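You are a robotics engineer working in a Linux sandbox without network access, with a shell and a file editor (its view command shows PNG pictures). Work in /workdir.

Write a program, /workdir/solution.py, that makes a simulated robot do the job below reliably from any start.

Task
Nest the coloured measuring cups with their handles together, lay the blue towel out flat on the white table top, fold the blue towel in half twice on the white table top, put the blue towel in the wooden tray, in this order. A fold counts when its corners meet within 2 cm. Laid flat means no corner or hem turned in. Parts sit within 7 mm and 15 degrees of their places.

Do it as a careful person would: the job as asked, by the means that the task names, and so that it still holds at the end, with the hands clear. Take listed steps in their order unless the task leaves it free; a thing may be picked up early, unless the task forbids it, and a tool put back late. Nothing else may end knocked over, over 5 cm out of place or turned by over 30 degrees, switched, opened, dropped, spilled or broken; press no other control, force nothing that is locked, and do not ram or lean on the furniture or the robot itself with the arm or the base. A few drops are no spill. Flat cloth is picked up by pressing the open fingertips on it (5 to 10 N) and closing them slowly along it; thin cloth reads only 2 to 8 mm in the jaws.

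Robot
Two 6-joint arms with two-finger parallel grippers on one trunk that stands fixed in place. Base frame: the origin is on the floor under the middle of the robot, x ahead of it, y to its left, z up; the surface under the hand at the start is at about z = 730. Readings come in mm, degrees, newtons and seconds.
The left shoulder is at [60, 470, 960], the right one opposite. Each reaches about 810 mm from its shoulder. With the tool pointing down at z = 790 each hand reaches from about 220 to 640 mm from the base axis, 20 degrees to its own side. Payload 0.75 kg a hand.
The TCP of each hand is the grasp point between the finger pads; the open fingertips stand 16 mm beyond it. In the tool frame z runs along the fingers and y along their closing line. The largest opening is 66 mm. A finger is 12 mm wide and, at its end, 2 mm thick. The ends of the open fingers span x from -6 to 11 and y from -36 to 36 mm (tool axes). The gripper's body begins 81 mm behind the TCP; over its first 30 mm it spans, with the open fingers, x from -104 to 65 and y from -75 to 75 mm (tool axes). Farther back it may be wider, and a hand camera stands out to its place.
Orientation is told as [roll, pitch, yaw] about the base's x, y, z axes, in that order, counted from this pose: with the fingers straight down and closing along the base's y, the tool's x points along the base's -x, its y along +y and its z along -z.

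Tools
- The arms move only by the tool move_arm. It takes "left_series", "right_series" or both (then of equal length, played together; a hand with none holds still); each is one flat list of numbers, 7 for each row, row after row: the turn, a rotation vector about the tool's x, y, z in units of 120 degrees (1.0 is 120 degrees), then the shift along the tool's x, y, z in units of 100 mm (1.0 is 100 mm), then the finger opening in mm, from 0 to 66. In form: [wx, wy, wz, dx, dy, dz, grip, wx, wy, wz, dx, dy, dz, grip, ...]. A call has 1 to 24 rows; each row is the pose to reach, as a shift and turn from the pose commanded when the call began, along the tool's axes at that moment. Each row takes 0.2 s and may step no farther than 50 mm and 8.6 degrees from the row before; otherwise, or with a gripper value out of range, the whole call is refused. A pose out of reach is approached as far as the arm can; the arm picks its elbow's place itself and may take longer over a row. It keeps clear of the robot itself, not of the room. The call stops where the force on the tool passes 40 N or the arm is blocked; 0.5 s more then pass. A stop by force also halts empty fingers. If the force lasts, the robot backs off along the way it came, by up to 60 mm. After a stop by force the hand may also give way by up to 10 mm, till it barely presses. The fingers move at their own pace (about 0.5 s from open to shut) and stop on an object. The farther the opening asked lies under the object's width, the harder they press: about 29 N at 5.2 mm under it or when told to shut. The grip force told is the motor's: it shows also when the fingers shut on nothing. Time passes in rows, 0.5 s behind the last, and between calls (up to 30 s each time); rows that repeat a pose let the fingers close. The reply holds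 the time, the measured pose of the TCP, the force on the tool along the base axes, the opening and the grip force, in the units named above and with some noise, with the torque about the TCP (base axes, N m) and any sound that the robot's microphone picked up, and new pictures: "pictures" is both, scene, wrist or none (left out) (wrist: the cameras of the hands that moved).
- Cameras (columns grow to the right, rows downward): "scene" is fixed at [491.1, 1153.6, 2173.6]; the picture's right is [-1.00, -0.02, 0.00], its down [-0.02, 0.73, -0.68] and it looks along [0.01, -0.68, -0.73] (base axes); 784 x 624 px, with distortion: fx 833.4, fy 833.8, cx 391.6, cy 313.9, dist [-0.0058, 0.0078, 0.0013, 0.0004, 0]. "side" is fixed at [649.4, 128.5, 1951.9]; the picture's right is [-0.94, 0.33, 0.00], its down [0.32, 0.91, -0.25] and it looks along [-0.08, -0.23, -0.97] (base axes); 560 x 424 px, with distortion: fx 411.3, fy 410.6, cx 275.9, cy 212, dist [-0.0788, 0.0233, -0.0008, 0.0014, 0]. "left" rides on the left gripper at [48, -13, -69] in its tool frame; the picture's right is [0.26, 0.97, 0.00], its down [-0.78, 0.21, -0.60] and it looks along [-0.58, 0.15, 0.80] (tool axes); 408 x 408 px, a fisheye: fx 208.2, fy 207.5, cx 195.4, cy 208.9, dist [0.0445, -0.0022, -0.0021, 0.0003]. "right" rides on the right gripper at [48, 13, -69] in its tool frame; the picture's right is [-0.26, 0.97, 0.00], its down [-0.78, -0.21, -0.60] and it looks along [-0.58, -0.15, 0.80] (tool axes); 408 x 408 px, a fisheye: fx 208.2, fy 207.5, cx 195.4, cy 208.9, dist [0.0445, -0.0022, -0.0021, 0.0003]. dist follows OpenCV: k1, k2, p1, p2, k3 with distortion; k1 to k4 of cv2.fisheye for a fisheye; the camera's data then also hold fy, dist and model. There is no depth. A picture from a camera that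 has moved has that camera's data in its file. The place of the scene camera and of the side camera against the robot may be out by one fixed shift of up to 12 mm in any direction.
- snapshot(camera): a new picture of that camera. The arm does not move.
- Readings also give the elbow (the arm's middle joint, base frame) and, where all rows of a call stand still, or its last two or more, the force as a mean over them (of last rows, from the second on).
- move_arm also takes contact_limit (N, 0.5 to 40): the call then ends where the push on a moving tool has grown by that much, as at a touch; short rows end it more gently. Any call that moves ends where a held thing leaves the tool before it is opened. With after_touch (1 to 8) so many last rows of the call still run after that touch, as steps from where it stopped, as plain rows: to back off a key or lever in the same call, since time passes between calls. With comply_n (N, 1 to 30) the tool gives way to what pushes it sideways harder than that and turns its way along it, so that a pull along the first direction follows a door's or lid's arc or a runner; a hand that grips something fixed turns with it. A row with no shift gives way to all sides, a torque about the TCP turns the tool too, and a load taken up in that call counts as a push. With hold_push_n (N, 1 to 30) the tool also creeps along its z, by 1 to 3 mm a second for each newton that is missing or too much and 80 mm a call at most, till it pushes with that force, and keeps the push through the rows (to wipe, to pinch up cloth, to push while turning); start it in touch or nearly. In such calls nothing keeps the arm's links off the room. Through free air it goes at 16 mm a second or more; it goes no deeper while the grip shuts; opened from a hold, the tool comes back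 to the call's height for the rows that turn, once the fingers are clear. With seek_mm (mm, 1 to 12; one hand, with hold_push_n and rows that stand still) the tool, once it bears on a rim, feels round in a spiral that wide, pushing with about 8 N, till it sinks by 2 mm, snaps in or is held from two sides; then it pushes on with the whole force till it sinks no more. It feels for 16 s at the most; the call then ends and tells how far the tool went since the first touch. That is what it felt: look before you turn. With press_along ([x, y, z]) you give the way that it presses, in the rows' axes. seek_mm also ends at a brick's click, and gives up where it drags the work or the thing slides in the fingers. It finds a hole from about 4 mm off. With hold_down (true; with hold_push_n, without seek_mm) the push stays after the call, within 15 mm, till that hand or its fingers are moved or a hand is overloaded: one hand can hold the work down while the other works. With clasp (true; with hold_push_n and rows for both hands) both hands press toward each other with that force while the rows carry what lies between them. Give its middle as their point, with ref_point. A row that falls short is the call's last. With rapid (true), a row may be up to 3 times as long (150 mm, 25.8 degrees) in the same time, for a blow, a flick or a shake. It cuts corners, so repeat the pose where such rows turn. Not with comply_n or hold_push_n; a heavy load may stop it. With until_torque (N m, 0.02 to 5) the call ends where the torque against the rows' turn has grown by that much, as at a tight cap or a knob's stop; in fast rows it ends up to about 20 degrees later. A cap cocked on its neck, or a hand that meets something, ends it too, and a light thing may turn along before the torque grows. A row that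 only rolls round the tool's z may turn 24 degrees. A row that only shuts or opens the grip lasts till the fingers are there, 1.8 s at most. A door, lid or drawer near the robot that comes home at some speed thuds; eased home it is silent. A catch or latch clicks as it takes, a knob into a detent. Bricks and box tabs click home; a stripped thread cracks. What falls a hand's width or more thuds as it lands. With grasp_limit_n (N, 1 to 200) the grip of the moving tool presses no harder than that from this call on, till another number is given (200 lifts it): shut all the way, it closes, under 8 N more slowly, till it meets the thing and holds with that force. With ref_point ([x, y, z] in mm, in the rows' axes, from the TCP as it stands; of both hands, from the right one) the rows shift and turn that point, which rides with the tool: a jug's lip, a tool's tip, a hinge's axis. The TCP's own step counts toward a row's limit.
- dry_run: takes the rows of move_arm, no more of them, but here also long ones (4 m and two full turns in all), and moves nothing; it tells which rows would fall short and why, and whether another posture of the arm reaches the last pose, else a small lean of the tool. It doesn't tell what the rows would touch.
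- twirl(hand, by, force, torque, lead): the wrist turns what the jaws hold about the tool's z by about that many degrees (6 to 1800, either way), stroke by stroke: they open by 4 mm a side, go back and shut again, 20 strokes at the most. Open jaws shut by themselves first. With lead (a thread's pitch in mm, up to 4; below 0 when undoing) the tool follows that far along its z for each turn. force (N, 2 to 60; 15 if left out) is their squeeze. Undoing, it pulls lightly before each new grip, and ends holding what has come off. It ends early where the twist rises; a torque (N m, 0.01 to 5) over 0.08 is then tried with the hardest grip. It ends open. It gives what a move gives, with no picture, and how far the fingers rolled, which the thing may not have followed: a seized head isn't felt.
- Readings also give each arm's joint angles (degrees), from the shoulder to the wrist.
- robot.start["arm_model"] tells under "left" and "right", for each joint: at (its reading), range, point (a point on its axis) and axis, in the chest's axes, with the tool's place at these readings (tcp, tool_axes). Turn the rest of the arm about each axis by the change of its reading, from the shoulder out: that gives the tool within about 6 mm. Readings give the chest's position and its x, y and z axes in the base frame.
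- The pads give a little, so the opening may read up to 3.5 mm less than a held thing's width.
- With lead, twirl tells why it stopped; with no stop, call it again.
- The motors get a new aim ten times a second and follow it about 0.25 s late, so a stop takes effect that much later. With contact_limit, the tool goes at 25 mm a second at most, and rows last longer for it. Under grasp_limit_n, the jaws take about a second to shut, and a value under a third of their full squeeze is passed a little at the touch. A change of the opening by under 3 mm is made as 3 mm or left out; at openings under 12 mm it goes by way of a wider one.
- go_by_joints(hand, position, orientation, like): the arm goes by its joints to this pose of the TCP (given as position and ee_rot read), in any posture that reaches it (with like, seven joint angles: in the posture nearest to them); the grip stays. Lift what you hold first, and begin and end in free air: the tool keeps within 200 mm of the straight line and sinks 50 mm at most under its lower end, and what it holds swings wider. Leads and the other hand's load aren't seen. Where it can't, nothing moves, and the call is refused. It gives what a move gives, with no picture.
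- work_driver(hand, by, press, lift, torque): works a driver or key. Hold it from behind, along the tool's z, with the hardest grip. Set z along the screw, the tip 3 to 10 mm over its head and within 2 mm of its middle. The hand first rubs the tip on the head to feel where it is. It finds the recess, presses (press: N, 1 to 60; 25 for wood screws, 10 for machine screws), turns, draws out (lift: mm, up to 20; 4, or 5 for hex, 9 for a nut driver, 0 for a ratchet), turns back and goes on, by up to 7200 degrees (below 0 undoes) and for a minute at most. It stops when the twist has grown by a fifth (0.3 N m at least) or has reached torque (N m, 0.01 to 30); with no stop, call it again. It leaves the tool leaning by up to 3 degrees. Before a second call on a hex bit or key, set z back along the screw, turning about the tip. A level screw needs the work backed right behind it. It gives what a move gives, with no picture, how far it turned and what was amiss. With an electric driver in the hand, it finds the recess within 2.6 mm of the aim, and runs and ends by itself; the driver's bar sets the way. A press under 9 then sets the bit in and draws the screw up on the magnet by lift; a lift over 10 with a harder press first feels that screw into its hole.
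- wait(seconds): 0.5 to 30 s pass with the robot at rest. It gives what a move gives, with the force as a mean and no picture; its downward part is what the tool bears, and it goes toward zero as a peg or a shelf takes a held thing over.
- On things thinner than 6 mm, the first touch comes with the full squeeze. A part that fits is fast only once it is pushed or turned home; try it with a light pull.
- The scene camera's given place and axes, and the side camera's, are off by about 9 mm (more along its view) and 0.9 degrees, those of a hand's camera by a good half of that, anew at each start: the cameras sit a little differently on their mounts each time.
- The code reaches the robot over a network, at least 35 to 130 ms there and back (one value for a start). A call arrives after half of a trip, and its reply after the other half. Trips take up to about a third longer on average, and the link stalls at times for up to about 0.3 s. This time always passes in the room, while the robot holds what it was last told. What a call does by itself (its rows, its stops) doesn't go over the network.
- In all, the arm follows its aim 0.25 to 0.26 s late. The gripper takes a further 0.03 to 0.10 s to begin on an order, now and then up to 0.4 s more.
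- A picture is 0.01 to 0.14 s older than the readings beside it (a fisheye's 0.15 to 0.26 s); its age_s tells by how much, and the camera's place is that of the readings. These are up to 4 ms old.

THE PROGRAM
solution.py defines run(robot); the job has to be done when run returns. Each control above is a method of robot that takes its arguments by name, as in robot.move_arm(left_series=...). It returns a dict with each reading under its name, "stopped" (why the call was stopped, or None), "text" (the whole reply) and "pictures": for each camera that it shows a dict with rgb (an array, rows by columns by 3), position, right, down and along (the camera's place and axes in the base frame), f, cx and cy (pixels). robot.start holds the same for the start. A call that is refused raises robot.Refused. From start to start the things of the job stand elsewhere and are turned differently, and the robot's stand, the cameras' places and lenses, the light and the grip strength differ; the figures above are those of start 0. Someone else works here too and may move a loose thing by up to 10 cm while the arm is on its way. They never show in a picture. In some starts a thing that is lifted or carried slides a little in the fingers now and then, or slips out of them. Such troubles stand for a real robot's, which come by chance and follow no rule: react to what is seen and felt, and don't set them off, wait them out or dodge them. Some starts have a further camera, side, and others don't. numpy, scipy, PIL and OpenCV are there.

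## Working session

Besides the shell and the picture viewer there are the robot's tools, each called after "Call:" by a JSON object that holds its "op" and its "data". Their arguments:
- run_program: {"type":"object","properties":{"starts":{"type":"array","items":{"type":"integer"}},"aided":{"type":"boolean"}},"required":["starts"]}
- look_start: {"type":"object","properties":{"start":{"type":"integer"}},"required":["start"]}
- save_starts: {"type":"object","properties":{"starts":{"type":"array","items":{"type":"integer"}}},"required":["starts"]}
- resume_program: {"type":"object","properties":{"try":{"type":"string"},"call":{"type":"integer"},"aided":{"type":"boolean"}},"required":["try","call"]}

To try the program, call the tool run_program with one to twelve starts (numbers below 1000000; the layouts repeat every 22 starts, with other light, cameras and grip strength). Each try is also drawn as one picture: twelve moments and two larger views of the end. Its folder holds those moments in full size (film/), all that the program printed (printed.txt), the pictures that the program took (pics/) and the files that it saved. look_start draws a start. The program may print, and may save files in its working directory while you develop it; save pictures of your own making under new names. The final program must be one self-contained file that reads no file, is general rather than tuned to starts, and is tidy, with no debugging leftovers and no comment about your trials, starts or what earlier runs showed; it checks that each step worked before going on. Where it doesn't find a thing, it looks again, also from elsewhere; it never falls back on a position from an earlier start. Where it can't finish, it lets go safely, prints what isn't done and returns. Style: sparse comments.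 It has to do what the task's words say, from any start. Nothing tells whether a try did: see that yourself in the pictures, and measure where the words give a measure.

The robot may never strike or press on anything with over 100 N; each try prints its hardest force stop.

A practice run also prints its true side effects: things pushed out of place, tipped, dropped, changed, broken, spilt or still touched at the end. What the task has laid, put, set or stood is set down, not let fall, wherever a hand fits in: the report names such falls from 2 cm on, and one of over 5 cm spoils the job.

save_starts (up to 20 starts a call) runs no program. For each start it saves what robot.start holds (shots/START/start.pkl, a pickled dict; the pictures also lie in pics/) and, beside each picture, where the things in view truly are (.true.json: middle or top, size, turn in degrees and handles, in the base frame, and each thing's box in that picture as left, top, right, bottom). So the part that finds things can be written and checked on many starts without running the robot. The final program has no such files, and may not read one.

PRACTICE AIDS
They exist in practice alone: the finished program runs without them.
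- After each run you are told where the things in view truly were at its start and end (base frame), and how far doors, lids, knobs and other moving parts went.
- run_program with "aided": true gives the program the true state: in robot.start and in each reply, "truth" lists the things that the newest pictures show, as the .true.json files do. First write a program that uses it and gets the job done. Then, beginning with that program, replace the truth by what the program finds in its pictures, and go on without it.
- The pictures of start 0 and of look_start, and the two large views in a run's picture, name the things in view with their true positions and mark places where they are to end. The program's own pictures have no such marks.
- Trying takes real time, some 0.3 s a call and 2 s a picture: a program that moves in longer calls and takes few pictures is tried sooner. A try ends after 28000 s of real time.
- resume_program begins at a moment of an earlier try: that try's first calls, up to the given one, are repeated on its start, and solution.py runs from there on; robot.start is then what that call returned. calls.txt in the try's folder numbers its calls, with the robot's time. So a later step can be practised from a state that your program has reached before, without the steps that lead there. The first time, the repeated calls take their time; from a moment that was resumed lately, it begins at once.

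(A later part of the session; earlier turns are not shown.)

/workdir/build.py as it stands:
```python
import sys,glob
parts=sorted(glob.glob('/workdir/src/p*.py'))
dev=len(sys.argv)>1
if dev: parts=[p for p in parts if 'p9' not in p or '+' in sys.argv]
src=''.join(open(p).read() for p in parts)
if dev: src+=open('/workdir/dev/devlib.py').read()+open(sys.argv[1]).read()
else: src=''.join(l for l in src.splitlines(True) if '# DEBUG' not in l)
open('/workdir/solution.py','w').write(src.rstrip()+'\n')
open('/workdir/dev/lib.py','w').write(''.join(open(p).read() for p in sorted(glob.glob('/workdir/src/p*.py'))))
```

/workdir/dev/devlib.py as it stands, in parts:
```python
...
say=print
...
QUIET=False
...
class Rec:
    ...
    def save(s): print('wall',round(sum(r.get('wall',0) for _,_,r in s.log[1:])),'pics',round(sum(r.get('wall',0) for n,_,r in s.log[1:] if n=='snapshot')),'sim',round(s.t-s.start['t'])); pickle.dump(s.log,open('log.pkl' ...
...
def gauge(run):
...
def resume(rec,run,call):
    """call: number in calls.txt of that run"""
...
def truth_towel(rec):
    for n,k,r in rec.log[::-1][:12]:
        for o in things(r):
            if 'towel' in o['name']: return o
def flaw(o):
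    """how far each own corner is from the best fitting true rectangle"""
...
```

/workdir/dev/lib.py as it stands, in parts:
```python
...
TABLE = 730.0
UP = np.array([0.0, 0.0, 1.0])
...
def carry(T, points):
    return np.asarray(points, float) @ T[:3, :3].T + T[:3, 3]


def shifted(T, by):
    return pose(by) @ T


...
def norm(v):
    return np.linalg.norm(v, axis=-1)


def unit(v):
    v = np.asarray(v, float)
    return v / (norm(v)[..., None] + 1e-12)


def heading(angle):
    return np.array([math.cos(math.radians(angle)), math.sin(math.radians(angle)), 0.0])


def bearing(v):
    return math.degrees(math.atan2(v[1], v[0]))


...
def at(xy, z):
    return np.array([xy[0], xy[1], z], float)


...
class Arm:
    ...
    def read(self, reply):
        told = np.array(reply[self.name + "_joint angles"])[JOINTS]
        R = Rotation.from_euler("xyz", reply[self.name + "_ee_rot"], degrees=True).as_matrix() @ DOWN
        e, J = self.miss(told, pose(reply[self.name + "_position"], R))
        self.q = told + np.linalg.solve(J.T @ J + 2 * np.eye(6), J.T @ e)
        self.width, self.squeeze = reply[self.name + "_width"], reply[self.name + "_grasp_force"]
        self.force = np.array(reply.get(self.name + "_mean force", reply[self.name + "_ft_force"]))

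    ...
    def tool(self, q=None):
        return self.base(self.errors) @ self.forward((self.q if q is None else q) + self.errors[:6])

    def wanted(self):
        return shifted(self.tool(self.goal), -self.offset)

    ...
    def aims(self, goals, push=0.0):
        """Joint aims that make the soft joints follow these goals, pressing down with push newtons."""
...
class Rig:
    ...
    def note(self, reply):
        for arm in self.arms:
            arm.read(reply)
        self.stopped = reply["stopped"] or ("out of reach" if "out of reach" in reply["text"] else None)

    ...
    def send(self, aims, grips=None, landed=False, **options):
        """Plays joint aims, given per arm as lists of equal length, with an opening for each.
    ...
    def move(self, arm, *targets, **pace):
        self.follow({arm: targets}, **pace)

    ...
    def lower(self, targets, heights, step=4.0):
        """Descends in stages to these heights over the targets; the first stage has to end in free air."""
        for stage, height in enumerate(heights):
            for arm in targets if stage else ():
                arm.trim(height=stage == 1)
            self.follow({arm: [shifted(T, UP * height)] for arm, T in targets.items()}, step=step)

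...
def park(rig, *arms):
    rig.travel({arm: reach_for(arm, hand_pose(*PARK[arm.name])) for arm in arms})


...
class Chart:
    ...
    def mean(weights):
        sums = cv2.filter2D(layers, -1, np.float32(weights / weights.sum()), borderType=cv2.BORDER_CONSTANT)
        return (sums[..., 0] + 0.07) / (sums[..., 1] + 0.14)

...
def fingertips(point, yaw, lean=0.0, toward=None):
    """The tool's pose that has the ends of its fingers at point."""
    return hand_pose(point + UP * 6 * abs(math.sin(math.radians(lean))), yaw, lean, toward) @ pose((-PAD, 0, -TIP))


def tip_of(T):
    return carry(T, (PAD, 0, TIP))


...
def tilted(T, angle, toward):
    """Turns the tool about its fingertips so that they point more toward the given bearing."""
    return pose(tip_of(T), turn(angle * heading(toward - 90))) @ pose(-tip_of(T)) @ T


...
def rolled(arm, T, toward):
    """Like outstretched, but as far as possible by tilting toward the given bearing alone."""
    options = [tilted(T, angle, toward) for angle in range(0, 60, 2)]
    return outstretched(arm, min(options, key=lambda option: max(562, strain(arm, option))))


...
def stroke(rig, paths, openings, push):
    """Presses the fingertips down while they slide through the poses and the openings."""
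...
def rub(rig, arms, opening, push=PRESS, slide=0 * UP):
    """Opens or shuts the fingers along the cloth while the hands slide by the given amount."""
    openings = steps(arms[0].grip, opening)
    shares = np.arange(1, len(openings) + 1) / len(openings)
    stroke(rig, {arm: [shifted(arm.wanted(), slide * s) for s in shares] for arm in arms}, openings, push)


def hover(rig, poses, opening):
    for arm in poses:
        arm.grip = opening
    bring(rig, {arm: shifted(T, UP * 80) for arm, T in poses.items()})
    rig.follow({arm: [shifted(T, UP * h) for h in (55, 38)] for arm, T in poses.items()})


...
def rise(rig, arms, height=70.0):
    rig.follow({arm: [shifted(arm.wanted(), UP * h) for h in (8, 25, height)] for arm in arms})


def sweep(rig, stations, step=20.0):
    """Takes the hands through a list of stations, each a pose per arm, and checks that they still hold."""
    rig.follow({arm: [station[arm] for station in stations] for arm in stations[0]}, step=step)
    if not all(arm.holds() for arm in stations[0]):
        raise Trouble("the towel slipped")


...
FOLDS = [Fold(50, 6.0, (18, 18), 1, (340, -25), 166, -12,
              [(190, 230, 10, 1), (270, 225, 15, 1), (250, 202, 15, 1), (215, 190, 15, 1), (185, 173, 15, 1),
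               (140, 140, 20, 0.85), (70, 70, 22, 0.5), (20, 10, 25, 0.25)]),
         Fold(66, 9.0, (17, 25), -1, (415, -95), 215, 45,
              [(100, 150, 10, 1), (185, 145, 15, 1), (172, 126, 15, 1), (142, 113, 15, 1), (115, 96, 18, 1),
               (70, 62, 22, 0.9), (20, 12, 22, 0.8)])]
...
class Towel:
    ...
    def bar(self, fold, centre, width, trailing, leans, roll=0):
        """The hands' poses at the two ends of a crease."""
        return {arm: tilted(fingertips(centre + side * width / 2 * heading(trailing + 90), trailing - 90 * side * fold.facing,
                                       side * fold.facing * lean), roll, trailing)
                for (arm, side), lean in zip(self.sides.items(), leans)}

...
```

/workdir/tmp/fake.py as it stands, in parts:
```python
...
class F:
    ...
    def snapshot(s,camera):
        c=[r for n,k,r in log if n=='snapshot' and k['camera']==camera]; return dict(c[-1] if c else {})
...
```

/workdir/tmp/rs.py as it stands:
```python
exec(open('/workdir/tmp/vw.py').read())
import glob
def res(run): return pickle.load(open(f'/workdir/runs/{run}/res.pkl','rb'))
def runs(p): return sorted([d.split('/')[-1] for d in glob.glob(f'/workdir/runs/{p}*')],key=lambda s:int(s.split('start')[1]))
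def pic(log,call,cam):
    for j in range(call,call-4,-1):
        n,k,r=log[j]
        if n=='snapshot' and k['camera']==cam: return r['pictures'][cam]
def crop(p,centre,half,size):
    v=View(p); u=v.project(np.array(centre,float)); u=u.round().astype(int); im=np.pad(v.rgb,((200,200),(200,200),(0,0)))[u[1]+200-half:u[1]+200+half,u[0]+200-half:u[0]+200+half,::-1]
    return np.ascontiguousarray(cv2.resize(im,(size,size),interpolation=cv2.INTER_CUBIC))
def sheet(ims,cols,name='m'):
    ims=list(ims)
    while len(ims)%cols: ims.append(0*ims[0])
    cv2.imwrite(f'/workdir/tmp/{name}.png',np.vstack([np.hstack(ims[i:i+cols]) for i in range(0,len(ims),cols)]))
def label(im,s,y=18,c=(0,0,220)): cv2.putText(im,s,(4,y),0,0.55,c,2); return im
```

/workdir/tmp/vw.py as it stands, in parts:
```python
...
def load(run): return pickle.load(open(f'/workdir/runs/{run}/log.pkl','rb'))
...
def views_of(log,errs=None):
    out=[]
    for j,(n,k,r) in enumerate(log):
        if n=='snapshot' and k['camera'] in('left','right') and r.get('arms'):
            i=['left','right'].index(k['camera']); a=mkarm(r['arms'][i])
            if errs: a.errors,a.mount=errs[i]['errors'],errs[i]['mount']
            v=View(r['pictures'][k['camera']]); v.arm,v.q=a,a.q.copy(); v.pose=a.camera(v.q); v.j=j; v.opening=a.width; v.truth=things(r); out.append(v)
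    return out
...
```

```bash
cd /workdir && cat > tmp/a4.py <<'E'
exec(open('/workdir/tmp/rs.py').read())
for r in runs(sys.argv[1]):
    R=res(r)
    try: G=gauge(r)
    except Exception: continue
    for i,e in enumerate(R):
        if e['label']=='fold1':
            seq={}
            for x in R[i+1:]:
                if x['label'] in('fold1','trouble'): break
                seq.setdefault(x['label'],x)
                if x['label']=='scan': break
            if 'landed' not in seq or 'scan' not in seq: continue
            cr=seq['crease']; m=cr['ends'].mean(0); al=unit(cr['ends'][1]-cr['ends'][0]); asd=np.cross(UP,al)
            a=carry(G,cr['o']['own_corners']); order=sorted(range(4),key=lambda j:((a[j]-m)@al>0,(a[j]-m)@asd<0))  # nearL nearR farL farR
            f=lambda x:carry(G,(x.get('truth') or x['o'])['own_corners'])[order]
            s0=(f(cr)-m)@asd; s1=(f(seq['shut'])-m)@asd
            d,n=heading(-12),heading(78); tips=np.array(seq['hanging']['tips']); h=f(seq['hanging']); l=f(seq['landed']); z=f(seq['scan'])
            loc=lambda c,t:np.c_[(c-t[[0,0,1,1]])@d,(c-t[[0,0,1,1]])@n,c[:,2]-730].round().astype(int).tolist()
            say(r[9:],'flaw',flaw(cr['o']),'leans',cr['leans'],'w',seq['shut']['w'],'before',s0.round(),'shut',s1.round(),'h',round(norm(z[0]-z[1])),round(norm(z[2]-z[3])))
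            say('     hang',loc(h,tips),'land',loc(l,np.array(seq['landed']['tips'])),'end',loc(z,np.array(seq['landed']['tips'])))
E
python3 tmp/a4.py 055
```

```text
64 flaw [1 2 2 1] leans [21 24] w [2.7, 2.7] before [ 218. -211.  222. -209.] shut [ 194. -197.  200. -192.] h 2 8
     hang [[17, 22, 32], [7, 20, 22], [18, -12, 35], [-16, -8, 29]] land [[200, 25, 3], [200, 24, 1], [200, -15, 1], [195, -21, 1]] end [[200, 25, 3], [200, 24, 1], [200, -15, 1], [195, -21, 1]]
65 flaw [1 9 3 8] leans [21 24] w [2.6, 2.9] before [ 215. -224.  214. -210.] shut [ 192. -200.  196. -186.] h 10 34
     hang [[20, 19, 33], [5, 28, 25], [11, -15, 33], [-12, -2, 33]] land [[201, 24, 2], [197, 32, 1], [202, -20, 1], [179, 6, 1]] end [[201, 24, 2], [196, 32, 1], [202, -20, 1], [179, 6, 1]]
66 flaw [3 0 4 0] leans [20 22] w [2.6, 3.0] before [ 220. -212.  216. -210.] shut [ 197. -195.  195. -171.] h 2 9
     hang [[16, 20, 33], [10, 12, 23], [14, -15, 43], [-15, -24, 40]] land [[199, 20, 2], [200, 18, 1], [184, -18, 3], [180, -26, 1]] end [[200, 20, 2], [200, 18, 1], [185, -18, 3], [181, -26, 1]]
66 flaw [6 1 2 5] leans [21 24] w [3.0, 5.9] before [ 220. -215.  216. -213.] shut [ 194. -198.  198. -194.] h 5 15
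     hang [[15, 24, 31], [15, 17, 23], [29, -11, 36], [-14, -15, 24]] land [[201, 27, 9], [200, 23, 6], [197, -11, 12], [198, -21, 2]] end [[201, 27, 9], [199, 23, 6], [196, -11, 13], [198, -21, 2]]
67 flaw [1 6 1 4] leans [27 30] w [2.6, 2.6] before [ 214. -222.  211. -214.] shut [ 193. -198.  191. -190.] h 11 9
     hang [[21, 16, 31], [9, 24, 23], [20, -22, 36], [9, -13, 26]] land [[203, 17, 2], [200, 28, 2], [195, -24, 6], [199, -17, 1]] end [[203, 17, 2], [200, 28, 2], [195, -24, 6], [199, -17, 1]]
68 flaw [1 4 5 2] leans [21 24] w [2.5, 2.9] before [ 217. -215.  222. -214.] shut [ 195. -194.  201. -193.] h 9 31
     hang [[41, 15, 37], [15, 21, 24], [34, -23, 35], [-13, -12, 26]] land [[200, 18, 6], [197, 25, 1], [199, -28, 1], [178, -6, 1]] end [[200, 18, 6], [197, 25, 1], [199, -28, 1], [178, -6, 1]]
68 flaw [6 1 0 5] leans [20 20] w [2.9, 2.3] before [ 217. -220.  214. -218.] shut [ 193. -197.  193. -197.] h 7 8
     hang [[42, 17, 33], [18, 16, 23], [18, -6, 32], [17, -15, 23]] land [[199, 18, 7], [198, 19, 1], [199, -19, 2], [196, -26, 1]] end [[200, 18, 7], [198, 19, 1], [199, -19, 2], [196, -25, 1]]
70 flaw [ 1  6  4 20] leans [23 26] w [2.8, 2.8] before [ 213. -223.  213. -203.] shut [ 190. -200.  194. -184.] h 11 32
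     hang [[16, 17, 33], [-11, 27, 24], [20, -21, 38], [0, -5, 35]] land [[200, 23, 1], [195, 33, 1], [197, -20, 1], [181, 7, 1]] end [[200, 23, 1], [195, 33, 1], [197, -20, 1], [181, 7, 1]]
70 flaw [ 2  1 25  1] leans [23 26] w [2.4, 2.4] before [ 221. -211.  201. -210.] shut [ 197. -192.  180. -189.] h 4 8
     hang [[22, 22, 34], [6, 17, 25], [17, -10, 50], [-9, -9, 28]] land [[200, 28, 5], [197, 27, 1], [194, -7, 3], [196, -15, 1]] end [[200, 28, 5], [198, 28, 1], [194, -6, 3], [196, -14, 1]]
71 flaw [1 6 1 6] leans [20 22] w [2.8, 2.8] before [ 216. -221.  214. -210.] shut [ 194. -199.  194. -189.] h 7 5
     hang [[21, 18, 32], [7, 24, 23], [8, -15, 35], [-18, -4, 36]] land [[201, 22, 1], [198, 27, 1], [200, -18, 2], [195, -16, 1]] end [[200, 22, 1], [196, 27, 1], [200, -18, 2], [195, -16, 1]]
72 flaw [0 4 6 8] leans [21 24] w [2.8, 2.6] before [ 213. -220.  213. -212.] shut [ 193. -198.  200. -184.] h 7 34
     hang [[37, 19, 30], [11, 23, 18], [23, -22, 31], [-6, -2, 27]] land [[199, 26, 2], [197, 32, 1], [200, -22, 1], [179, 5, 1]] end [[198, 25, 2], [196, 32, 1], [200, -22, 1], [179, 5, 1]]
73 flaw [0 3 4 1] leans [20 22] w [4.8, 2.6] before [ 217. -215.  222. -212.] shut [ 199. -191.  199. -194.] h 18 7
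     hang [[51, 10, 41], [15, 20, 28], [29, -22, 32], [-10, -15, 24]] land [[198, 17, 15], [190, 25, 1], [200, -25, 2], [196, -19, 1]] end [[198, 17, 14], [189, 25, 1], [200, -25, 2], [196, -19, 1]]
74 flaw [6 1 1 4] leans [21 24] w [2.5, 2.7] before [ 220. -214.  218. -214.] shut [ 190. -200.  194. -197.] h 2 2
     hang [[38, 21, 29], [31, 12, 20], [21, -18, 38], [-13, -17, 23]] land [[202, 25, 2], [198, 26, 1], [199, -17, 3], [199, -18, 1]] end [[201, 25, 2], [198, 26, 1], [199, -17, 3], [199, -18, 1]]
```

```bash
cd /workdir && cat > tmp/a5.py <<'E'
exec(open('/workdir/tmp/rs.py').read())
for r in runs('055'):
    R=res(r); say(r,[(e['label'],e['call'],round(e['t'])) for e in R if e['label'] in('fold1','fold2')][:3],[(e['call']) for e in R if e['label']=='shut'][:1], open(f'/workdir/runs/{r}/calls.txt').read().strip().split('\n')[-1].split()[0])
E
python3 tmp/a5.py; grep -n "" runs/055_start72/calls.txt | sed -n '1,3p'; cat src/p4_cups.py | sed -n 1,75p
```

```text
055_start64 [('fold1', 709, 1101), ('fold2', 738, 1145)] [722] 1171
055_start65 [('fold1', 525, 762), ('fold2', 822, 1228)] [538] 1230
055_start66 [('fold1', 547, 796), ('fold2', 577, 836), ('fold1', 1146, 1514)] [561] 1245
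055_start67 [('fold1', 625, 925), ('fold2', 934, 1393), ('fold2', 966, 1443)] [640] 1177
055_start68 [('fold1', 531, 781), ('fold2', 561, 822), ('fold1', 1166, 1552)] [545] 1236
055_start69 [] [] 196
055_start70 [('fold1', 622, 975), ('fold2', 651, 1022), ('fold1', 1096, 1560)] [635] 1154
055_start71 [('fold1', 705, 1064)] [718] 1074
055_start72 [('fold1', 414, 581), ('fold2', 443, 621)] [427] 1230
055_start73 [('fold1', 698, 1124), ('fold2', 1004, 1612), ('fold2', 1027, 1646)] [711] 1028
055_start74 [('fold1', 760, 1125), ('fold2', 790, 1166)] [774] 1223
055_start75 [('fold1', 513, 800), ('fold1', 531, 820), ('fold1', 549, 843)] [] 1190
1:1 1.8 s go_by_joints
2:2 3.3 s go_by_joints
3:3 4.8 s move_arm

# ---------------------------------------------------------------- nesting the cups

PARK = {"left": ((300, 330, 1000), -30), "right": ((300, -330, 1000), 30)}
SURVEY = {"left": [((270, 290, 900), -35, 8), ((400, 260, 930), -60, 0), ((520, 240, 930), -140, -8),
                   ((420, 130, 960), 0, -12), ((460, 80, 905), 70, 0), ((340, 40, 920), 15, 18)],
          "right": [((270, -250, 930), 55, 15), ((450, -100, 925), 125, 0), ((470, 20, 935), 60, 25),
                    ((380, -40, 960), 50, -5), ((280, 10, 905), 0, 0), ((370, -10, 905), 150, 10)]}
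BITE = 10.0
PAD = 2.5
AJAR = 22.0
FLOOR = 4.0
DROP = 10.0
ASKEW, ASIDE = 9.0, 5.3


def reach_for(arm, target):
    return arm.solve(target, arm.seed(target))


def go(rig, arm, target):
    q = arm.solve(target)
    if q is None or np.abs(q - arm.goal).max() > 60:
        q = reach_for(arm, target)
    if q is None:
        raise Trouble(f"the {arm.name} hand cannot reach {target[:3, 3].round()}")
    rig.travel({arm: q})


def park(rig, *arms):
    rig.travel({arm: reach_for(arm, hand_pose(*PARK[arm.name])) for arm in arms})


def strain(arm, T):
    """Distance from the shoulder to the wrist."""
    return norm(T[..., :3, 3] - 200 * T[..., :3, 2] - arm.shoulder)


class Pinch:
    """A way to hold a cup by its wall: where on the rim, with the cup on which side, and how much the hand leans."""

    def __init__(self, cup, azimuth, side, lean):
        self.lean, self.spot = lean, (azimuth, side)
        self.handle_hidden = abs(side * (azimuth - 180) + 70)
        wall = heading(azimuth) * (cup.radius - WALL / 2) + UP * (cup.height - BITE)
        self.hand = hand_pose(wall, azimuth + 90 * side, lean) @ pose((-PAD, 0, -TIP))
        self.outer_finger = heading(azimuth) * (cup.radius + 10)
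        back, inward = -heading(azimuth + 90 * side), -heading(azimuth)
        self.peek = back * 5 + inward * cup.radius / 2 + UP * 100
        self.aside = back * 15 + inward * (cup.radius + 42) + UP * 80

    def over(self, T):
        return T @ shifted(self.hand, self.peek)

    def beside(self, T):
        return T @ shifted(self.hand, self.aside)


class Nesting:
    def __init__(self, rig):
        self.rig = rig
        self.cups = [Cup(*kind) for kind in CUP_KINDS]
        self.bare = self.site = self.moving = self.astray = self.lookout = None
        self.settled = False
        self.pinches, self.tried, self.failed, self.rejected = {}, None, [], []
        for cup in self.cups:
            pinches = [Pinch(cup, azimuth, side, lean) for azimuth in range(60, 301, 15) for side in (-1, 1)
                       for lean in (0, 12, -12, 22, 30, 37, 43)]
            still = np.eye(4)
            self.pinches[cup] = pinches, np.array([[p.over(still), p.hand, p.beside(still), p.hand] for p in pinches])

    def survey(self):
        rig, views = self.rig, []
        for arm in rig.arms:
            rig.jump(arm, reach_for(arm, hand_pose(*PARK[arm.name])))
```

```bash
cd /workdir && cat > dev/x1.py <<'E'
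RUN,CALL='055_start72',427
def run(robot):
    global QUIET; QUIET=True
    rec=Rec(robot); rig=resume(rec,RUN,CALL); G=gauge(RUN); T=Towel(rig,[]); fold=FOLDS[0]
    cr=[e for e in pickle.load(open(f'/workdir/runs/{RUN}/res.pkl','rb')) if e['label']=='crease' and e['call']<CALL][-1]
    ends,leans=cr['ends'],cr['leans']; middle=ends.mean(0); width=norm(ends[1]-ends[0]); al=unit(ends[1]-ends[0]); asd=np.cross(UP,al); lying=bearing(al)+90
    a=carry(G,cr['o']['own_corners']); order=sorted(range(4),key=lambda j:((a[j]-middle)@al>0,(a[j]-middle)@asd<0))
    d,n=heading(-12),heading(78); place=at((340,-25),TABLE)
    def see():
        rec.snapshot(camera='scene'); c=carry(G,truth_towel(rec)['own_corners'])[order]; t=np.array([tip_of(x.tool()) for x in rig.arms])[[0,0,1,1]]
        return ' '.join('%d,%d,%d'%tuple(v) for v in np.c_[(c-t)@d,(c-t)@n,c[:,2]-730].round())
    def st(s,h,roll=15,share=1,dl=(0,0),dw=4,dz=0,dr=(0,0),tr=-12):
        P=T.bar(fold,place+s*d+UP*h,width+dw,tr,share*leans+dl,roll)
        return {arm:shifted(tilted(rolled(arm,X,tr),r,tr),UP*z) for (arm,X),z,r in zip(P.items(),(0,dz),dr)}
    def wait(s): rig.note(rec.wait(seconds=s))
    base=[(250,202,15),(215,190,15),(185,173,15),(140,140,20)]
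    def trial(name,path=base,pause=1.5,step=15,top=(270,225),**k):
        try:
            sweep(rig,[st(200,200,**k),st(*top,**k)],25); pause and wait(pause); h=see()
            sweep(rig,[st(*p,**k) for p in path],step); say(name,'|',h,'|',see(),[x.width for x in rig.arms])
        except Trouble as e: say(name,e)
    try:
        S=[{arm:rolled(arm,X,lying) for arm,X in T.bar(fold,middle+UP*h,width+w,lying,leans).items()} for h,w in ((10,0),(40,2),(218,4))]
        sweep(rig,S); say('up',see()); wait(1.5); say('up',see())
        sweep(rig,[st(190,230,10,tr=(lying-12)/2),st(270,225)]); say('0.0',see())
        for t in range(4): wait(0.5); say('wait',see())
        sweep(rig,[st(*p) for p in base],15); say('first',see())
        trial('base'); trial('nowait',pause=0)
        trial('R+10',dl=(0,10)); trial('R-12',dl=(0,-12)); trial('L-10',dl=(-6,0))
        trial('w-6',dw=-6); trial('Rlow',dz=-14); trial('Rroll',dr=(0,20))
        trial('fast',step=40); trial('steep',path=[(250,195,15),(230,170,15),(160,130,20)])
        trial('w+12',dw=12); trial('w+20',dw=20); trial('base')
    finally: rec.save()
E
python3 build.py dev/x1.py
```

```text
(no output)
```

Call:
{"op": "resume_program", "data": {"try": "055_start72", "call": 427, "aided": true}}

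```text
start 72: the program ran to its end; ended at 708 s after 80 calls; force stops 0; side effects: checked towel is still touched; picture: runs/056_start72/film.png
truly, at the start (base frame, mm): plastic measure middle [520.0, 187.0, 753.0], turned 2.0 degrees; plastic measure middle [644.0, -54.0, 753.0], turned -12.0 degrees; plastic measure middle [290.0, 296.0, 753.0], turned 106.0 degrees; plastic measure middle [330.0, 135.0, 752.0], turned -177.0 degrees; plastic measure middle [539.0, 321.0, 752.0], turned -12.0 degrees; plastic measure middle [375.0, 22.0, 752.0], turned -179.0 degrees; plastic measure middle [256.0, -59.0, 751.0], turned -8.0 degrees; blue towel middle [467.0, -225.0, 763.0], its own corners [[522.0, -235.0, 731.0], [405.0, -333.0, 731.0], [485.0, -299.0, 757.0], [450.0, -86.0, 731.0]], 19% lying open; white table top top [545.0, -140.0, 730.0], turned 90.0 degrees; wooden tray top [414.0, -475.0, 736.0], turned -94.0 degrees
truly, at the end (base frame, mm): plastic measure middle [432.0, 303.0, 753.0], turned 58.0 degrees; plastic measure middle [434.0, 304.0, 757.0], turned 58.0 degrees; plastic measure middle [433.0, 304.0, 761.0], turned 58.0 degrees; plastic measure middle [429.0, 303.0, 764.0], turned 60.0 degrees; plastic measure middle [428.0, 304.0, 768.0], turned 57.0 degrees; plastic measure middle [427.0, 305.0, 771.0], turned 55.0 degrees; plastic measure middle [429.0, 304.0, 775.0], turned 58.0 degrees; blue towel middle [518.0, -61.0, 783.0], its own corners [[622.0, 71.0, 731.0], [623.0, 64.0, 732.0], [557.0, -225.0, 731.0], [546.0, -195.0, 731.0]], 31% lying open; white table top top [545.0, -140.0, 730.0], turned 90.0 degrees; wooden tray top [414.0, -475.0, 736.0], turned -94.0 degrees; wooden tray middle [414.0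, -475.0, 745.0], turned -94.0 degrees
up -23,3,15 -23,-3,14 18,11,15 5,-11,18
up -23,1,17 -24,-1,16 16,16,16 4,-17,20
0.0 36,20,31 14,24,19 25,-20,31 -6,-1,26
wait 13,20,31 7,24,19 19,-21,31 -4,-4,27
wait 17,21,31 7,24,19 18,-20,31 -5,-4,27
wait 18,21,31 7,24,19 20,-21,31 -5,-4,27
wait 18,21,31 8,25,19 19,-21,31 -5,-4,27
first 114,23,1 101,31,2 117,-23,1 96,5,1
base | 20,21,29 9,24,18 22,-22,31 -4,-4,29 | 119,20,1 113,27,1 113,-23,1 93,3,1 [2.6, 2.5]
nowait | 18,21,31 16,25,20 21,-22,32 -7,-1,30 | 116,20,3 116,27,1 115,-23,1 97,4,1 [2.6, 2.5]
R+10 | 18,15,29 10,23,19 22,-27,39 -2,-4,30 | 114,16,2 112,28,2 105,-25,1 93,5,1 [2.6, 2.5]
R-12 | 18,26,32 11,24,20 36,-17,27 -8,-4,30 | 116,20,2 114,22,1 114,-23,3 85,1,1 [2.6, 2.5]
L-10 | 16,22,30 4,28,20 20,-23,31 -6,-2,28 | 118,23,2 116,28,1 114,-23,1 94,4,1 [2.6, 2.5]
w-6 | 18,28,33 10,33,22 26,-27,32 -5,-7,29 | 125,22,2 120,31,1 114,-30,1 96,-3,1 [2.6, 2.5]
Rlow | 19,30,29 11,33,18 23,-14,16 -6,5,14 | 122,29,1 116,36,1 128,-15,1 106,11,1 [2.6, 2.5]
Rroll | 21,18,30 11,26,20 25,-25,36 -1,-4,29 | 114,16,2 113,27,1 104,-29,1 91,1,1 [2.6, 2.5]
fast | 18,19,31 10,24,20 20,-23,33 -8,-2,30 | 124,21,1 117,27,1 113,-24,1 94,4,1 [2.6, 2.5]
steep | 18,20,28 11,23,18 20,-24,31 -7,-2,28 | 116,19,2 111,24,1 112,-23,1 91,2,1 [2.6, 2.5]
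w+12 | 24,19,32 14,22,21 24,-20,31 -8,3,28 | 117,20,2 115,26,1 113,-20,1 94,6,1 [2.6, 2.5]
w+20 | 20,20,30 12,22,20 21,-18,28 -8,4,26 | 120,14,1 115,21,1 108,-24,1 91,4,1 [2.6, 2.5]
base | 24,19,29 10,24,19 23,-24,32 -6,-2,28 | 118,19,2 116,26,1 114,-26,1 97,1,1 [2.6, 2.5]
```

```bash
cd /workdir; cat runs/056*/printed.txt
```

```text
up -23,3,15 -23,-3,14 18,11,15 5,-11,18
up -23,1,17 -24,-1,16 16,16,16 4,-17,20
0.0 36,20,31 14,24,19 25,-20,31 -6,-1,26
wait 13,20,31 7,24,19 19,-21,31 -4,-4,27
wait 17,21,31 7,24,19 18,-20,31 -5,-4,27
wait 18,21,31 7,24,19 20,-21,31 -5,-4,27
wait 18,21,31 8,25,19 19,-21,31 -5,-4,27
first 114,23,1 101,31,2 117,-23,1 96,5,1
base | 20,21,29 9,24,18 22,-22,31 -4,-4,29 | 119,20,1 113,27,1 113,-23,1 93,3,1 [2.6, 2.5]
nowait | 18,21,31 16,25,20 21,-22,32 -7,-1,30 | 116,20,3 116,27,1 115,-23,1 97,4,1 [2.6, 2.5]
R+10 | 18,15,29 10,23,19 22,-27,39 -2,-4,30 | 114,16,2 112,28,2 105,-25,1 93,5,1 [2.6, 2.5]
R-12 | 18,26,32 11,24,20 36,-17,27 -8,-4,30 | 116,20,2 114,22,1 114,-23,3 85,1,1 [2.6, 2.5]
L-10 | 16,22,30 4,28,20 20,-23,31 -6,-2,28 | 118,23,2 116,28,1 114,-23,1 94,4,1 [2.6, 2.5]
w-6 | 18,28,33 10,33,22 26,-27,32 -5,-7,29 | 125,22,2 120,31,1 114,-30,1 96,-3,1 [2.6, 2.5]
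Rlow | 19,30,29 11,33,18 23,-14,16 -6,5,14 | 122,29,1 116,36,1 128,-15,1 106,11,1 [2.6, 2.5]
Rroll | 21,18,30 11,26,20 25,-25,36 -1,-4,29 | 114,16,2 113,27,1 104,-29,1 91,1,1 [2.6, 2.5]
fast | 18,19,31 10,24,20 20,-23,33 -8,-2,30 | 124,21,1 117,27,1 113,-24,1 94,4,1 [2.6, 2.5]
steep | 18,20,28 11,23,18 20,-24,31 -7,-2,28 | 116,19,2 111,24,1 112,-23,1 91,2,1 [2.6, 2.5]
w+12 | 24,19,32 14,22,21 24,-20,31 -8,3,28 | 117,20,2 115,26,1 113,-20,1 94,6,1 [2.6, 2.5]
w+20 | 20,20,30 12,22,20 21,-18,28 -8,4,26 | 120,14,1 115,21,1 108,-24,1 91,4,1 [2.6, 2.5]
base | 24,19,29 10,24,19 23,-24,32 -6,-2,28 | 118,19,2 116,26,1 114,-26,1 97,1,1 [2.6, 2.5]
```

```bash
cd /workdir && cat > tmp/a6.py <<'E'
exec(open('/workdir/tmp/rs.py').read())
ims=[]
for r in runs('054')+runs('055'):
    R=res(r)
    try: G=gauge(r)
    except Exception: continue
    for i,e in enumerate(R):
        if e['label']=='fold1':
            seq={}
            for x in R[i+1:]:
                if x['label'] in('fold1','trouble'): break
                seq.setdefault(x['label'],x)
                if x['label']=='scan': break
            if 'landed' not in seq or 'scan' not in seq: continue
            cr=seq['crease']; m=cr['ends'].mean(0); al=unit(cr['ends'][1]-cr['ends'][0]); asd=np.cross(UP,al)
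            a=carry(G,cr['o']['own_corners']); order=sorted(range(4),key=lambda j:((a[j]-m)@al>0,(a[j]-m)@asd<0))
            z=carry(G,seq['scan']['truth']['own_corners'])[order]; a=a[order]; sh=carry(G,seq['shut']['o']['own_corners'])[order]
            say(r,order,'z flat',(a[:,2]-730).round(),'z shut',(sh[:,2]-730).round(),'t',((a-m)@al).round(),'s',((a-m)@asd).round(),'h',round(norm(z[0]-z[1])),round(norm(z[2]-z[3])))
log=load('056_start72'); P=[r['pictures']['scene'] for n,k,r in log if n=='snapshot']
ims=[crop(P[k],(600,-80,820),70,420) for k in (0,5,7,8)]
log=load('055_start72'); V=views_of(log); R=res('055_start72'); c=[e for e in R if e['label']=='closeups'][-1]['call']
ims+=[np.ascontiguousarray(cv2.resize(v.rgb[...,::-1],(420,420))) for v in [v for v in V if v.j<=c][-4:]]
sheet(ims,4)
E
python3 tmp/a6.py
```

```text
054_start44 [2, 3, 1, 0] z flat [1. 1. 1. 1.] z shut [3. 1. 1. 1.] t [-142. -149.  147.  146.] s [ 211. -220.  209. -216.] h 4 1
054_start45 [1, 0, 2, 3] z flat [1. 1. 9. 1.] z shut [1. 1. 8. 1.] t [-154. -150.  142.  147.] s [ 214. -223.  212. -219.] h 6 21
054_start46 [3, 2, 0, 1] z flat [10.  1.  9.  1.] z shut [11.  1.  8.  1.] t [-143. -150.  149.  146.] s [ 218. -211.  221. -211.] h 15 17
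054_start53 [1, 0, 2, 3] z flat [ 1.  1.  1. 14.] z shut [ 1.  1.  1. 14.] t [-151. -161.  143.  130.] s [ 212. -213.  211. -211.] h 11 31
054_start54 [3, 2, 0, 1] z flat [ 1.  1.  1. 11.] z shut [ 1.  1.  1. 11.] t [-143. -151.  153.  144.] s [ 221. -214.  220. -210.] h 7 31
054_start57 [1, 0, 2, 3] z flat [ 3.  1.  2. 26.] z shut [ 3.  1.  1. 26.] t [-152. -152.  144.  131.] s [ 213. -222.  215. -199.] h 7 39
054_start58 [3, 2, 0, 1] z flat [4. 3. 1. 1.] z shut [5. 1. 1. 1.] t [-146. -147.  150.  144.] s [ 218. -214.  223. -211.] h 7 14
054_start61 [1, 0, 2, 3] z flat [1. 1. 2. 1.] z shut [1. 1. 1. 1.] t [-155. -152.  140.  148.] s [ 212. -219.  214. -220.] h 6 6
054_start62 [1, 0, 2, 3] z flat [1. 1. 1. 1.] z shut [1. 1. 1. 1.] t [-154. -152.  143.  146.] s [ 211. -223.  214. -218.] h 4 7
054_start63 [2, 3, 1, 0] z flat [1. 3. 7. 1.] z shut [4. 3. 7. 1.] t [-143. -153.  141.  145.] s [ 208. -220.  213. -220.] h 8 28
055_start64 [0, 1, 3, 2] z flat [1. 6. 1. 1.] z shut [1. 6. 1. 1.] t [-154. -155.  140.  140.] s [ 218. -211.  222. -209.] h 2 8
055_start65 [1, 0, 2, 3] z flat [ 1.  1.  1. 14.] z shut [ 1.  1.  1. 14.] t [-150. -152.  145.  137.] s [ 215. -224.  214. -210.] h 10 34
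055_start66 [0, 1, 3, 2] z flat [ 1. 12.  4.  1.] z shut [ 1. 12.  1.  1.] t [-153. -148.  140.  144.] s [ 220. -212.  216. -210.] h 2 9
055_start66 [0, 1, 3, 2] z flat [ 3.  1. 11.  1.] z shut [ 2.  1. 11.  1.] t [-156. -148.  137.  149.] s [ 220. -215.  216. -213.] h 5 15
055_start67 [1, 0, 2, 3] z flat [ 1.  1.  5. 12.] z shut [ 1.  1.  5. 12.] t [-149. -153.  143.  140.] s [ 214. -222.  211. -214.] h 11 9
055_start68 [3, 2, 0, 1] z flat [4. 1. 1. 1.] z shut [4. 1. 1. 1.] t [-148. -149.  148.  148.] s [ 217. -215.  222. -214.] h 9 31
055_start68 [2, 3, 1, 0] z flat [3. 1. 1. 1.] z shut [5. 1. 1. 1.] t [-148. -145.  144.  153.] s [ 217. -220.  214. -218.] h 7 8
055_start70 [1, 0, 2, 3] z flat [ 1.  3.  1. 20.] z shut [ 1.  4.  1. 20.] t [-152. -153.  145.  128.] s [ 213. -223.  213. -203.] h 11 32
055_start70 [0, 1, 3, 2] z flat [1. 8. 1. 9.] z shut [2. 8. 1. 9.] t [-155. -150.  123.  140.] s [ 221. -211.  201. -210.] h 4 8
055_start71 [1, 0, 2, 3] z flat [ 1.  1.  1. 16.] z shut [ 1.  1.  1. 16.] t [-151. -152.  142.  137.] s [ 216. -221.  214. -210.] h 7 5
055_start72 [1, 0, 2, 3] z flat [ 1.  1.  3. 13.] z shut [ 1.  1.  1. 13.] t [-151. -156.  146.  134.] s [ 213. -220.  213. -212.] h 7 34
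055_start73 [3, 2, 0, 1] z flat [13.  1.  1.  7.] z shut [13.  1.  1.  2.] t [-146. -146.  148.  149.] s [ 217. -215.  222. -212.] h 18 7
055_start74 [0, 1, 3, 2] z flat [1. 5. 1. 2.] z shut [1. 4. 1. 2.] t [-154. -149.  143.  148.] s [ 220. -214.  218. -214.] h 2 2
```

View /workdir/tmp/m.png

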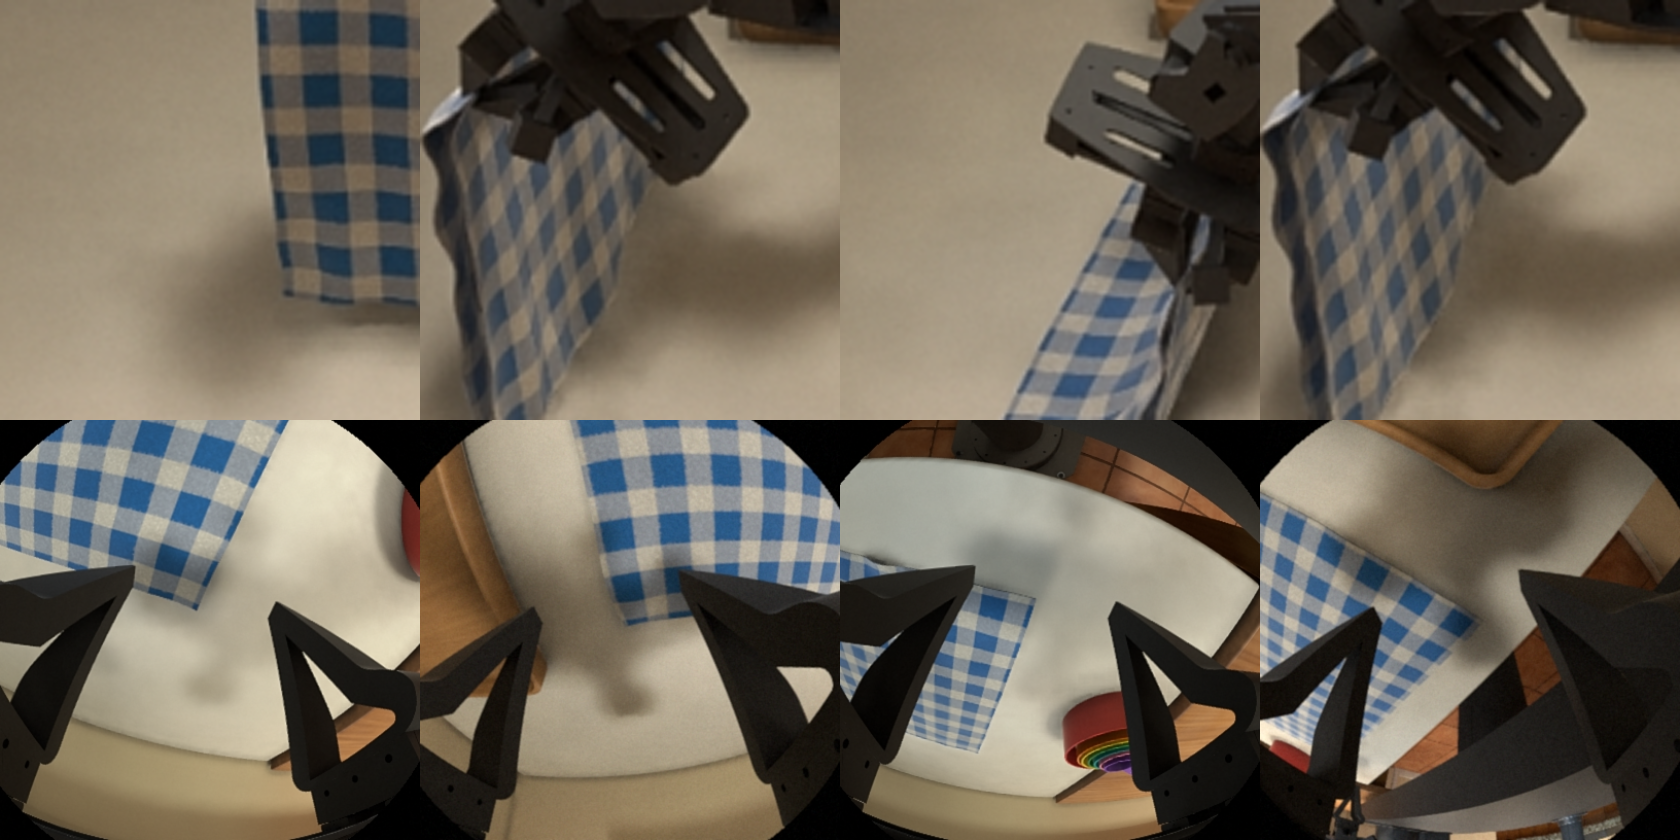

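```bash
cd /workdir && cat > tmp/a7.py <<'E'
exec(open('/workdir/tmp/rs.py').read())
for r in runs('055'):
    R=res(r); out=[]; last=None
    for e in R:
        if e['label']=='scan' and e['truth'] and e['truth']['lies_open']>0.8:
            c=np.array(e['truth']['own_corners']); m=c.mean(0); pos=['nf'[int(p[0]>m[0])]+'RL'[int(p[1]>m[1])] for p in c]
            up=np.cross(c[1]-c[0],c[2]-c[1])[2]>0
            s=f"{(e['used'] or '-')[0]}{'+' if up else '-'}[{pos[1]}{c[1,2]-730:.0f} {pos[3]}{c[3,2]-730:.0f}|{c[0,2]-730:.0f} {c[2,2]-730:.0f}]"
            if s!=last: out.append(f"{e['t']:.0f}"+s)
            last=s
    say(r[9:],*out[:12])
E
python3 tmp/a7.py
```

```text
64 1101F+[nR6 fL1|1 1]
65 600r-[nL1 fR2|1 1] 649F-[nL1 fR12|1 4] 703r-[nL1 fR14|1 1] 748F-[nL1 fR14|1 1]
66 783F+[nR12 fL4|1 1] 1502F+[nR1 fL11|3 1]
67 871r-[nL1 fR1|1 1] 914F-[nL1 fR12|1 5]
68 769F-[fR1 nL4|1 1] 1340r+[fL17 nR2|3 3] 1456F+[fL1 nR2|1 4] 1508r+[fL8 nR1|1 5] 1552F+[fL1 nR1|1 3]
69
70 773F-[nL1 fR14|3 1] 826r-[nL1 fR10|3 3] 874F-[nL1 fR18|2 1] 975F-[nL1 fR20|3 1] 1510r+[nR8 fL17|3 3] 1560F+[nR8 fL1|1 9]
71 952F-[nL1 fR13|5 1] 1004r-[nL1 fR12|6 5] 1051F-[nL1 fR16|1 1]
72 524r-[nL3 fR3|1 3] 568F-[nL1 fR13|1 3]
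73 1110F-[fR7 nL13|1 1]
74 1069r+[nR8 fL2|1 2] 1113F+[nR5 fL1|1 2]
75 740r-[nL1 fR3|1 5] 786F-[nL1 fR7|1 9] 820--[nL1 fR7|1 9]
```

```bash
cd /workdir && cat > dev/x2.py <<'E'
RUN,CALL='055_start72',427
def run(robot):
    global QUIET; QUIET=True
    rec=Rec(robot); rig=resume(rec,RUN,CALL); G=gauge(RUN); L,R=rig.arms
    def wait(s): rig.note(rec.wait(seconds=s))
    def corners():
        rec.snapshot(camera='scene'); return carry(G,truth_towel(rec)['own_corners'])
    def ear(name):
        c=corners(); u,v=unit(at(c[2]-c[1],0)),unit(at(c[0]-c[1],0)); dg=unit(u+v); c0=at(c[0]+c[2]-c[1],TABLE)
        say(name,'z',(c[:,2]-730).round(),'sides',round(norm((c[3]-c[0])[:2])),round(norm((c[3]-c[2])[:2]))); return c,dg
    def over(p,dg,yaw,opening):
        T=fingertips(p-25*dg,yaw); hover(rig,{R:T},opening); rig.lower({R:T},[20,10,5]); rig.move(R,fingertips(p+UP*4,yaw),step=5); rig.move(R,fingertips(p+UP*2,yaw))
    def press(n): rig.send({R:R.aims([R.goal]*2,n)},landed=True)
    try:
        rub(rig,rig.arms,52,4); rise(rig,rig.arms); park(rig,L)
        c,dg=ear('start')
        def tip(c): return at(c[3],TABLE)+dg*(12.7-math.sqrt(max(0,12.7**2-min(12.7,c[3,2]-731)**2)))
        for n,t in ((8,1),(15,12)):
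            over(tip(c)-10*dg,dg,bearing(dg)+90,3); press(n); wait(t); ear('pressed'); rec.snapshot(camera='right'); rise(rig,[R]); c,dg=ear(f'press {n} {t}'); wait(3); c,dg=ear('later')
        for to in (22,17,12):
            over(tip(c)-17*dg,dg,bearing(dg)+90,28); 
            stroke(rig,{R:[R.wanted()]*3},[to+3 if to<22 else to,to,to],5); ear('closed'); rec.snapshot(camera='right'); rub(rig,[R],30,3); rise(rig,[R]); c,dg=ear(f'lambda {to}'); rec.snapshot(camera='right')
    except Trouble as e: say(e)
    finally: rec.save()
E
python3 build.py dev/x2.py
```

```text
(no output)
```

Call:
{"op": "resume_program", "data": {"try": "055_start72", "call": 427, "aided": true}}

```text
start 72: the program ran to its end; ended at 713 s after 76 calls; force stops 0; side effects: none; picture: runs/057_start72/film.png
truly, at the start (base frame, mm): plastic measure middle [520.0, 187.0, 753.0], turned 2.0 degrees; plastic measure middle [644.0, -54.0, 753.0], turned -12.0 degrees; plastic measure middle [290.0, 296.0, 753.0], turned 106.0 degrees; plastic measure middle [330.0, 135.0, 752.0], turned -177.0 degrees; plastic measure middle [539.0, 321.0, 752.0], turned -12.0 degrees; plastic measure middle [375.0, 22.0, 752.0], turned -179.0 degrees; plastic measure middle [256.0, -59.0, 751.0], turned -8.0 degrees; blue towel middle [467.0, -225.0, 763.0], its own corners [[522.0, -235.0, 731.0], [405.0, -333.0, 731.0], [485.0, -299.0, 757.0], [450.0, -86.0, 731.0]], 19% lying open; white table top top [545.0, -140.0, 730.0], turned 90.0 degrees; wooden tray top [414.0, -475.0, 736.0], turned -94.0 degrees
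truly, at the end (base frame, mm): plastic measure middle [432.0, 303.0, 753.0], turned 58.0 degrees; plastic measure middle [434.0, 304.0, 757.0], turned 58.0 degrees; plastic measure middle [433.0, 304.0, 761.0], turned 58.0 degrees; plastic measure middle [429.0, 303.0, 764.0], turned 60.0 degrees; plastic measure middle [428.0, 304.0, 768.0], turned 57.0 degrees; plastic measure middle [427.0, 305.0, 771.0], turned 55.0 degrees; plastic measure middle [429.0, 304.0, 775.0], turned 58.0 degrees; blue towel middle [414.0, -76.0, 732.0], its own corners [[255.0, -278.0, 731.0], [276.0, 133.0, 731.0], [570.0, 124.0, 731.0], [548.0, -286.0, 738.0]], 96% lying open; white table top top [545.0, -140.0, 730.0], turned 90.0 degrees; wooden tray top [414.0, -475.0, 736.0], turned -94.0 degrees; wooden tray middle [414.0, -475.0, 745.0], turned -94.0 degrees
start z [ 1.  1.  1. 13.] sides 291 397
pressed z [1. 1. 1. 0.] sides 297 402
press 8 1 z [ 1.  1.  1. 10.] sides 294 400
later z [ 1.  1.  1. 10.] sides 294 400
pressed z [1. 1. 1. 0.] sides 298 404
press 15 12 z [1. 1. 1. 9.] sides 294 402
later z [1. 1. 1. 9.] sides 294 402
closed z [1. 1. 1. 0.] sides 294 402
lambda 22 z [ 1.  1.  1. 10.] sides 294 403
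closed z [1. 1. 1. 0.] sides 290 402
lambda 17 z [ 1.  1.  1. 10.] sides 292 407
closed z [1. 1. 1. 0.] sides 285 402
lambda 12 z [1. 1. 1. 8.] sides 293 411
```

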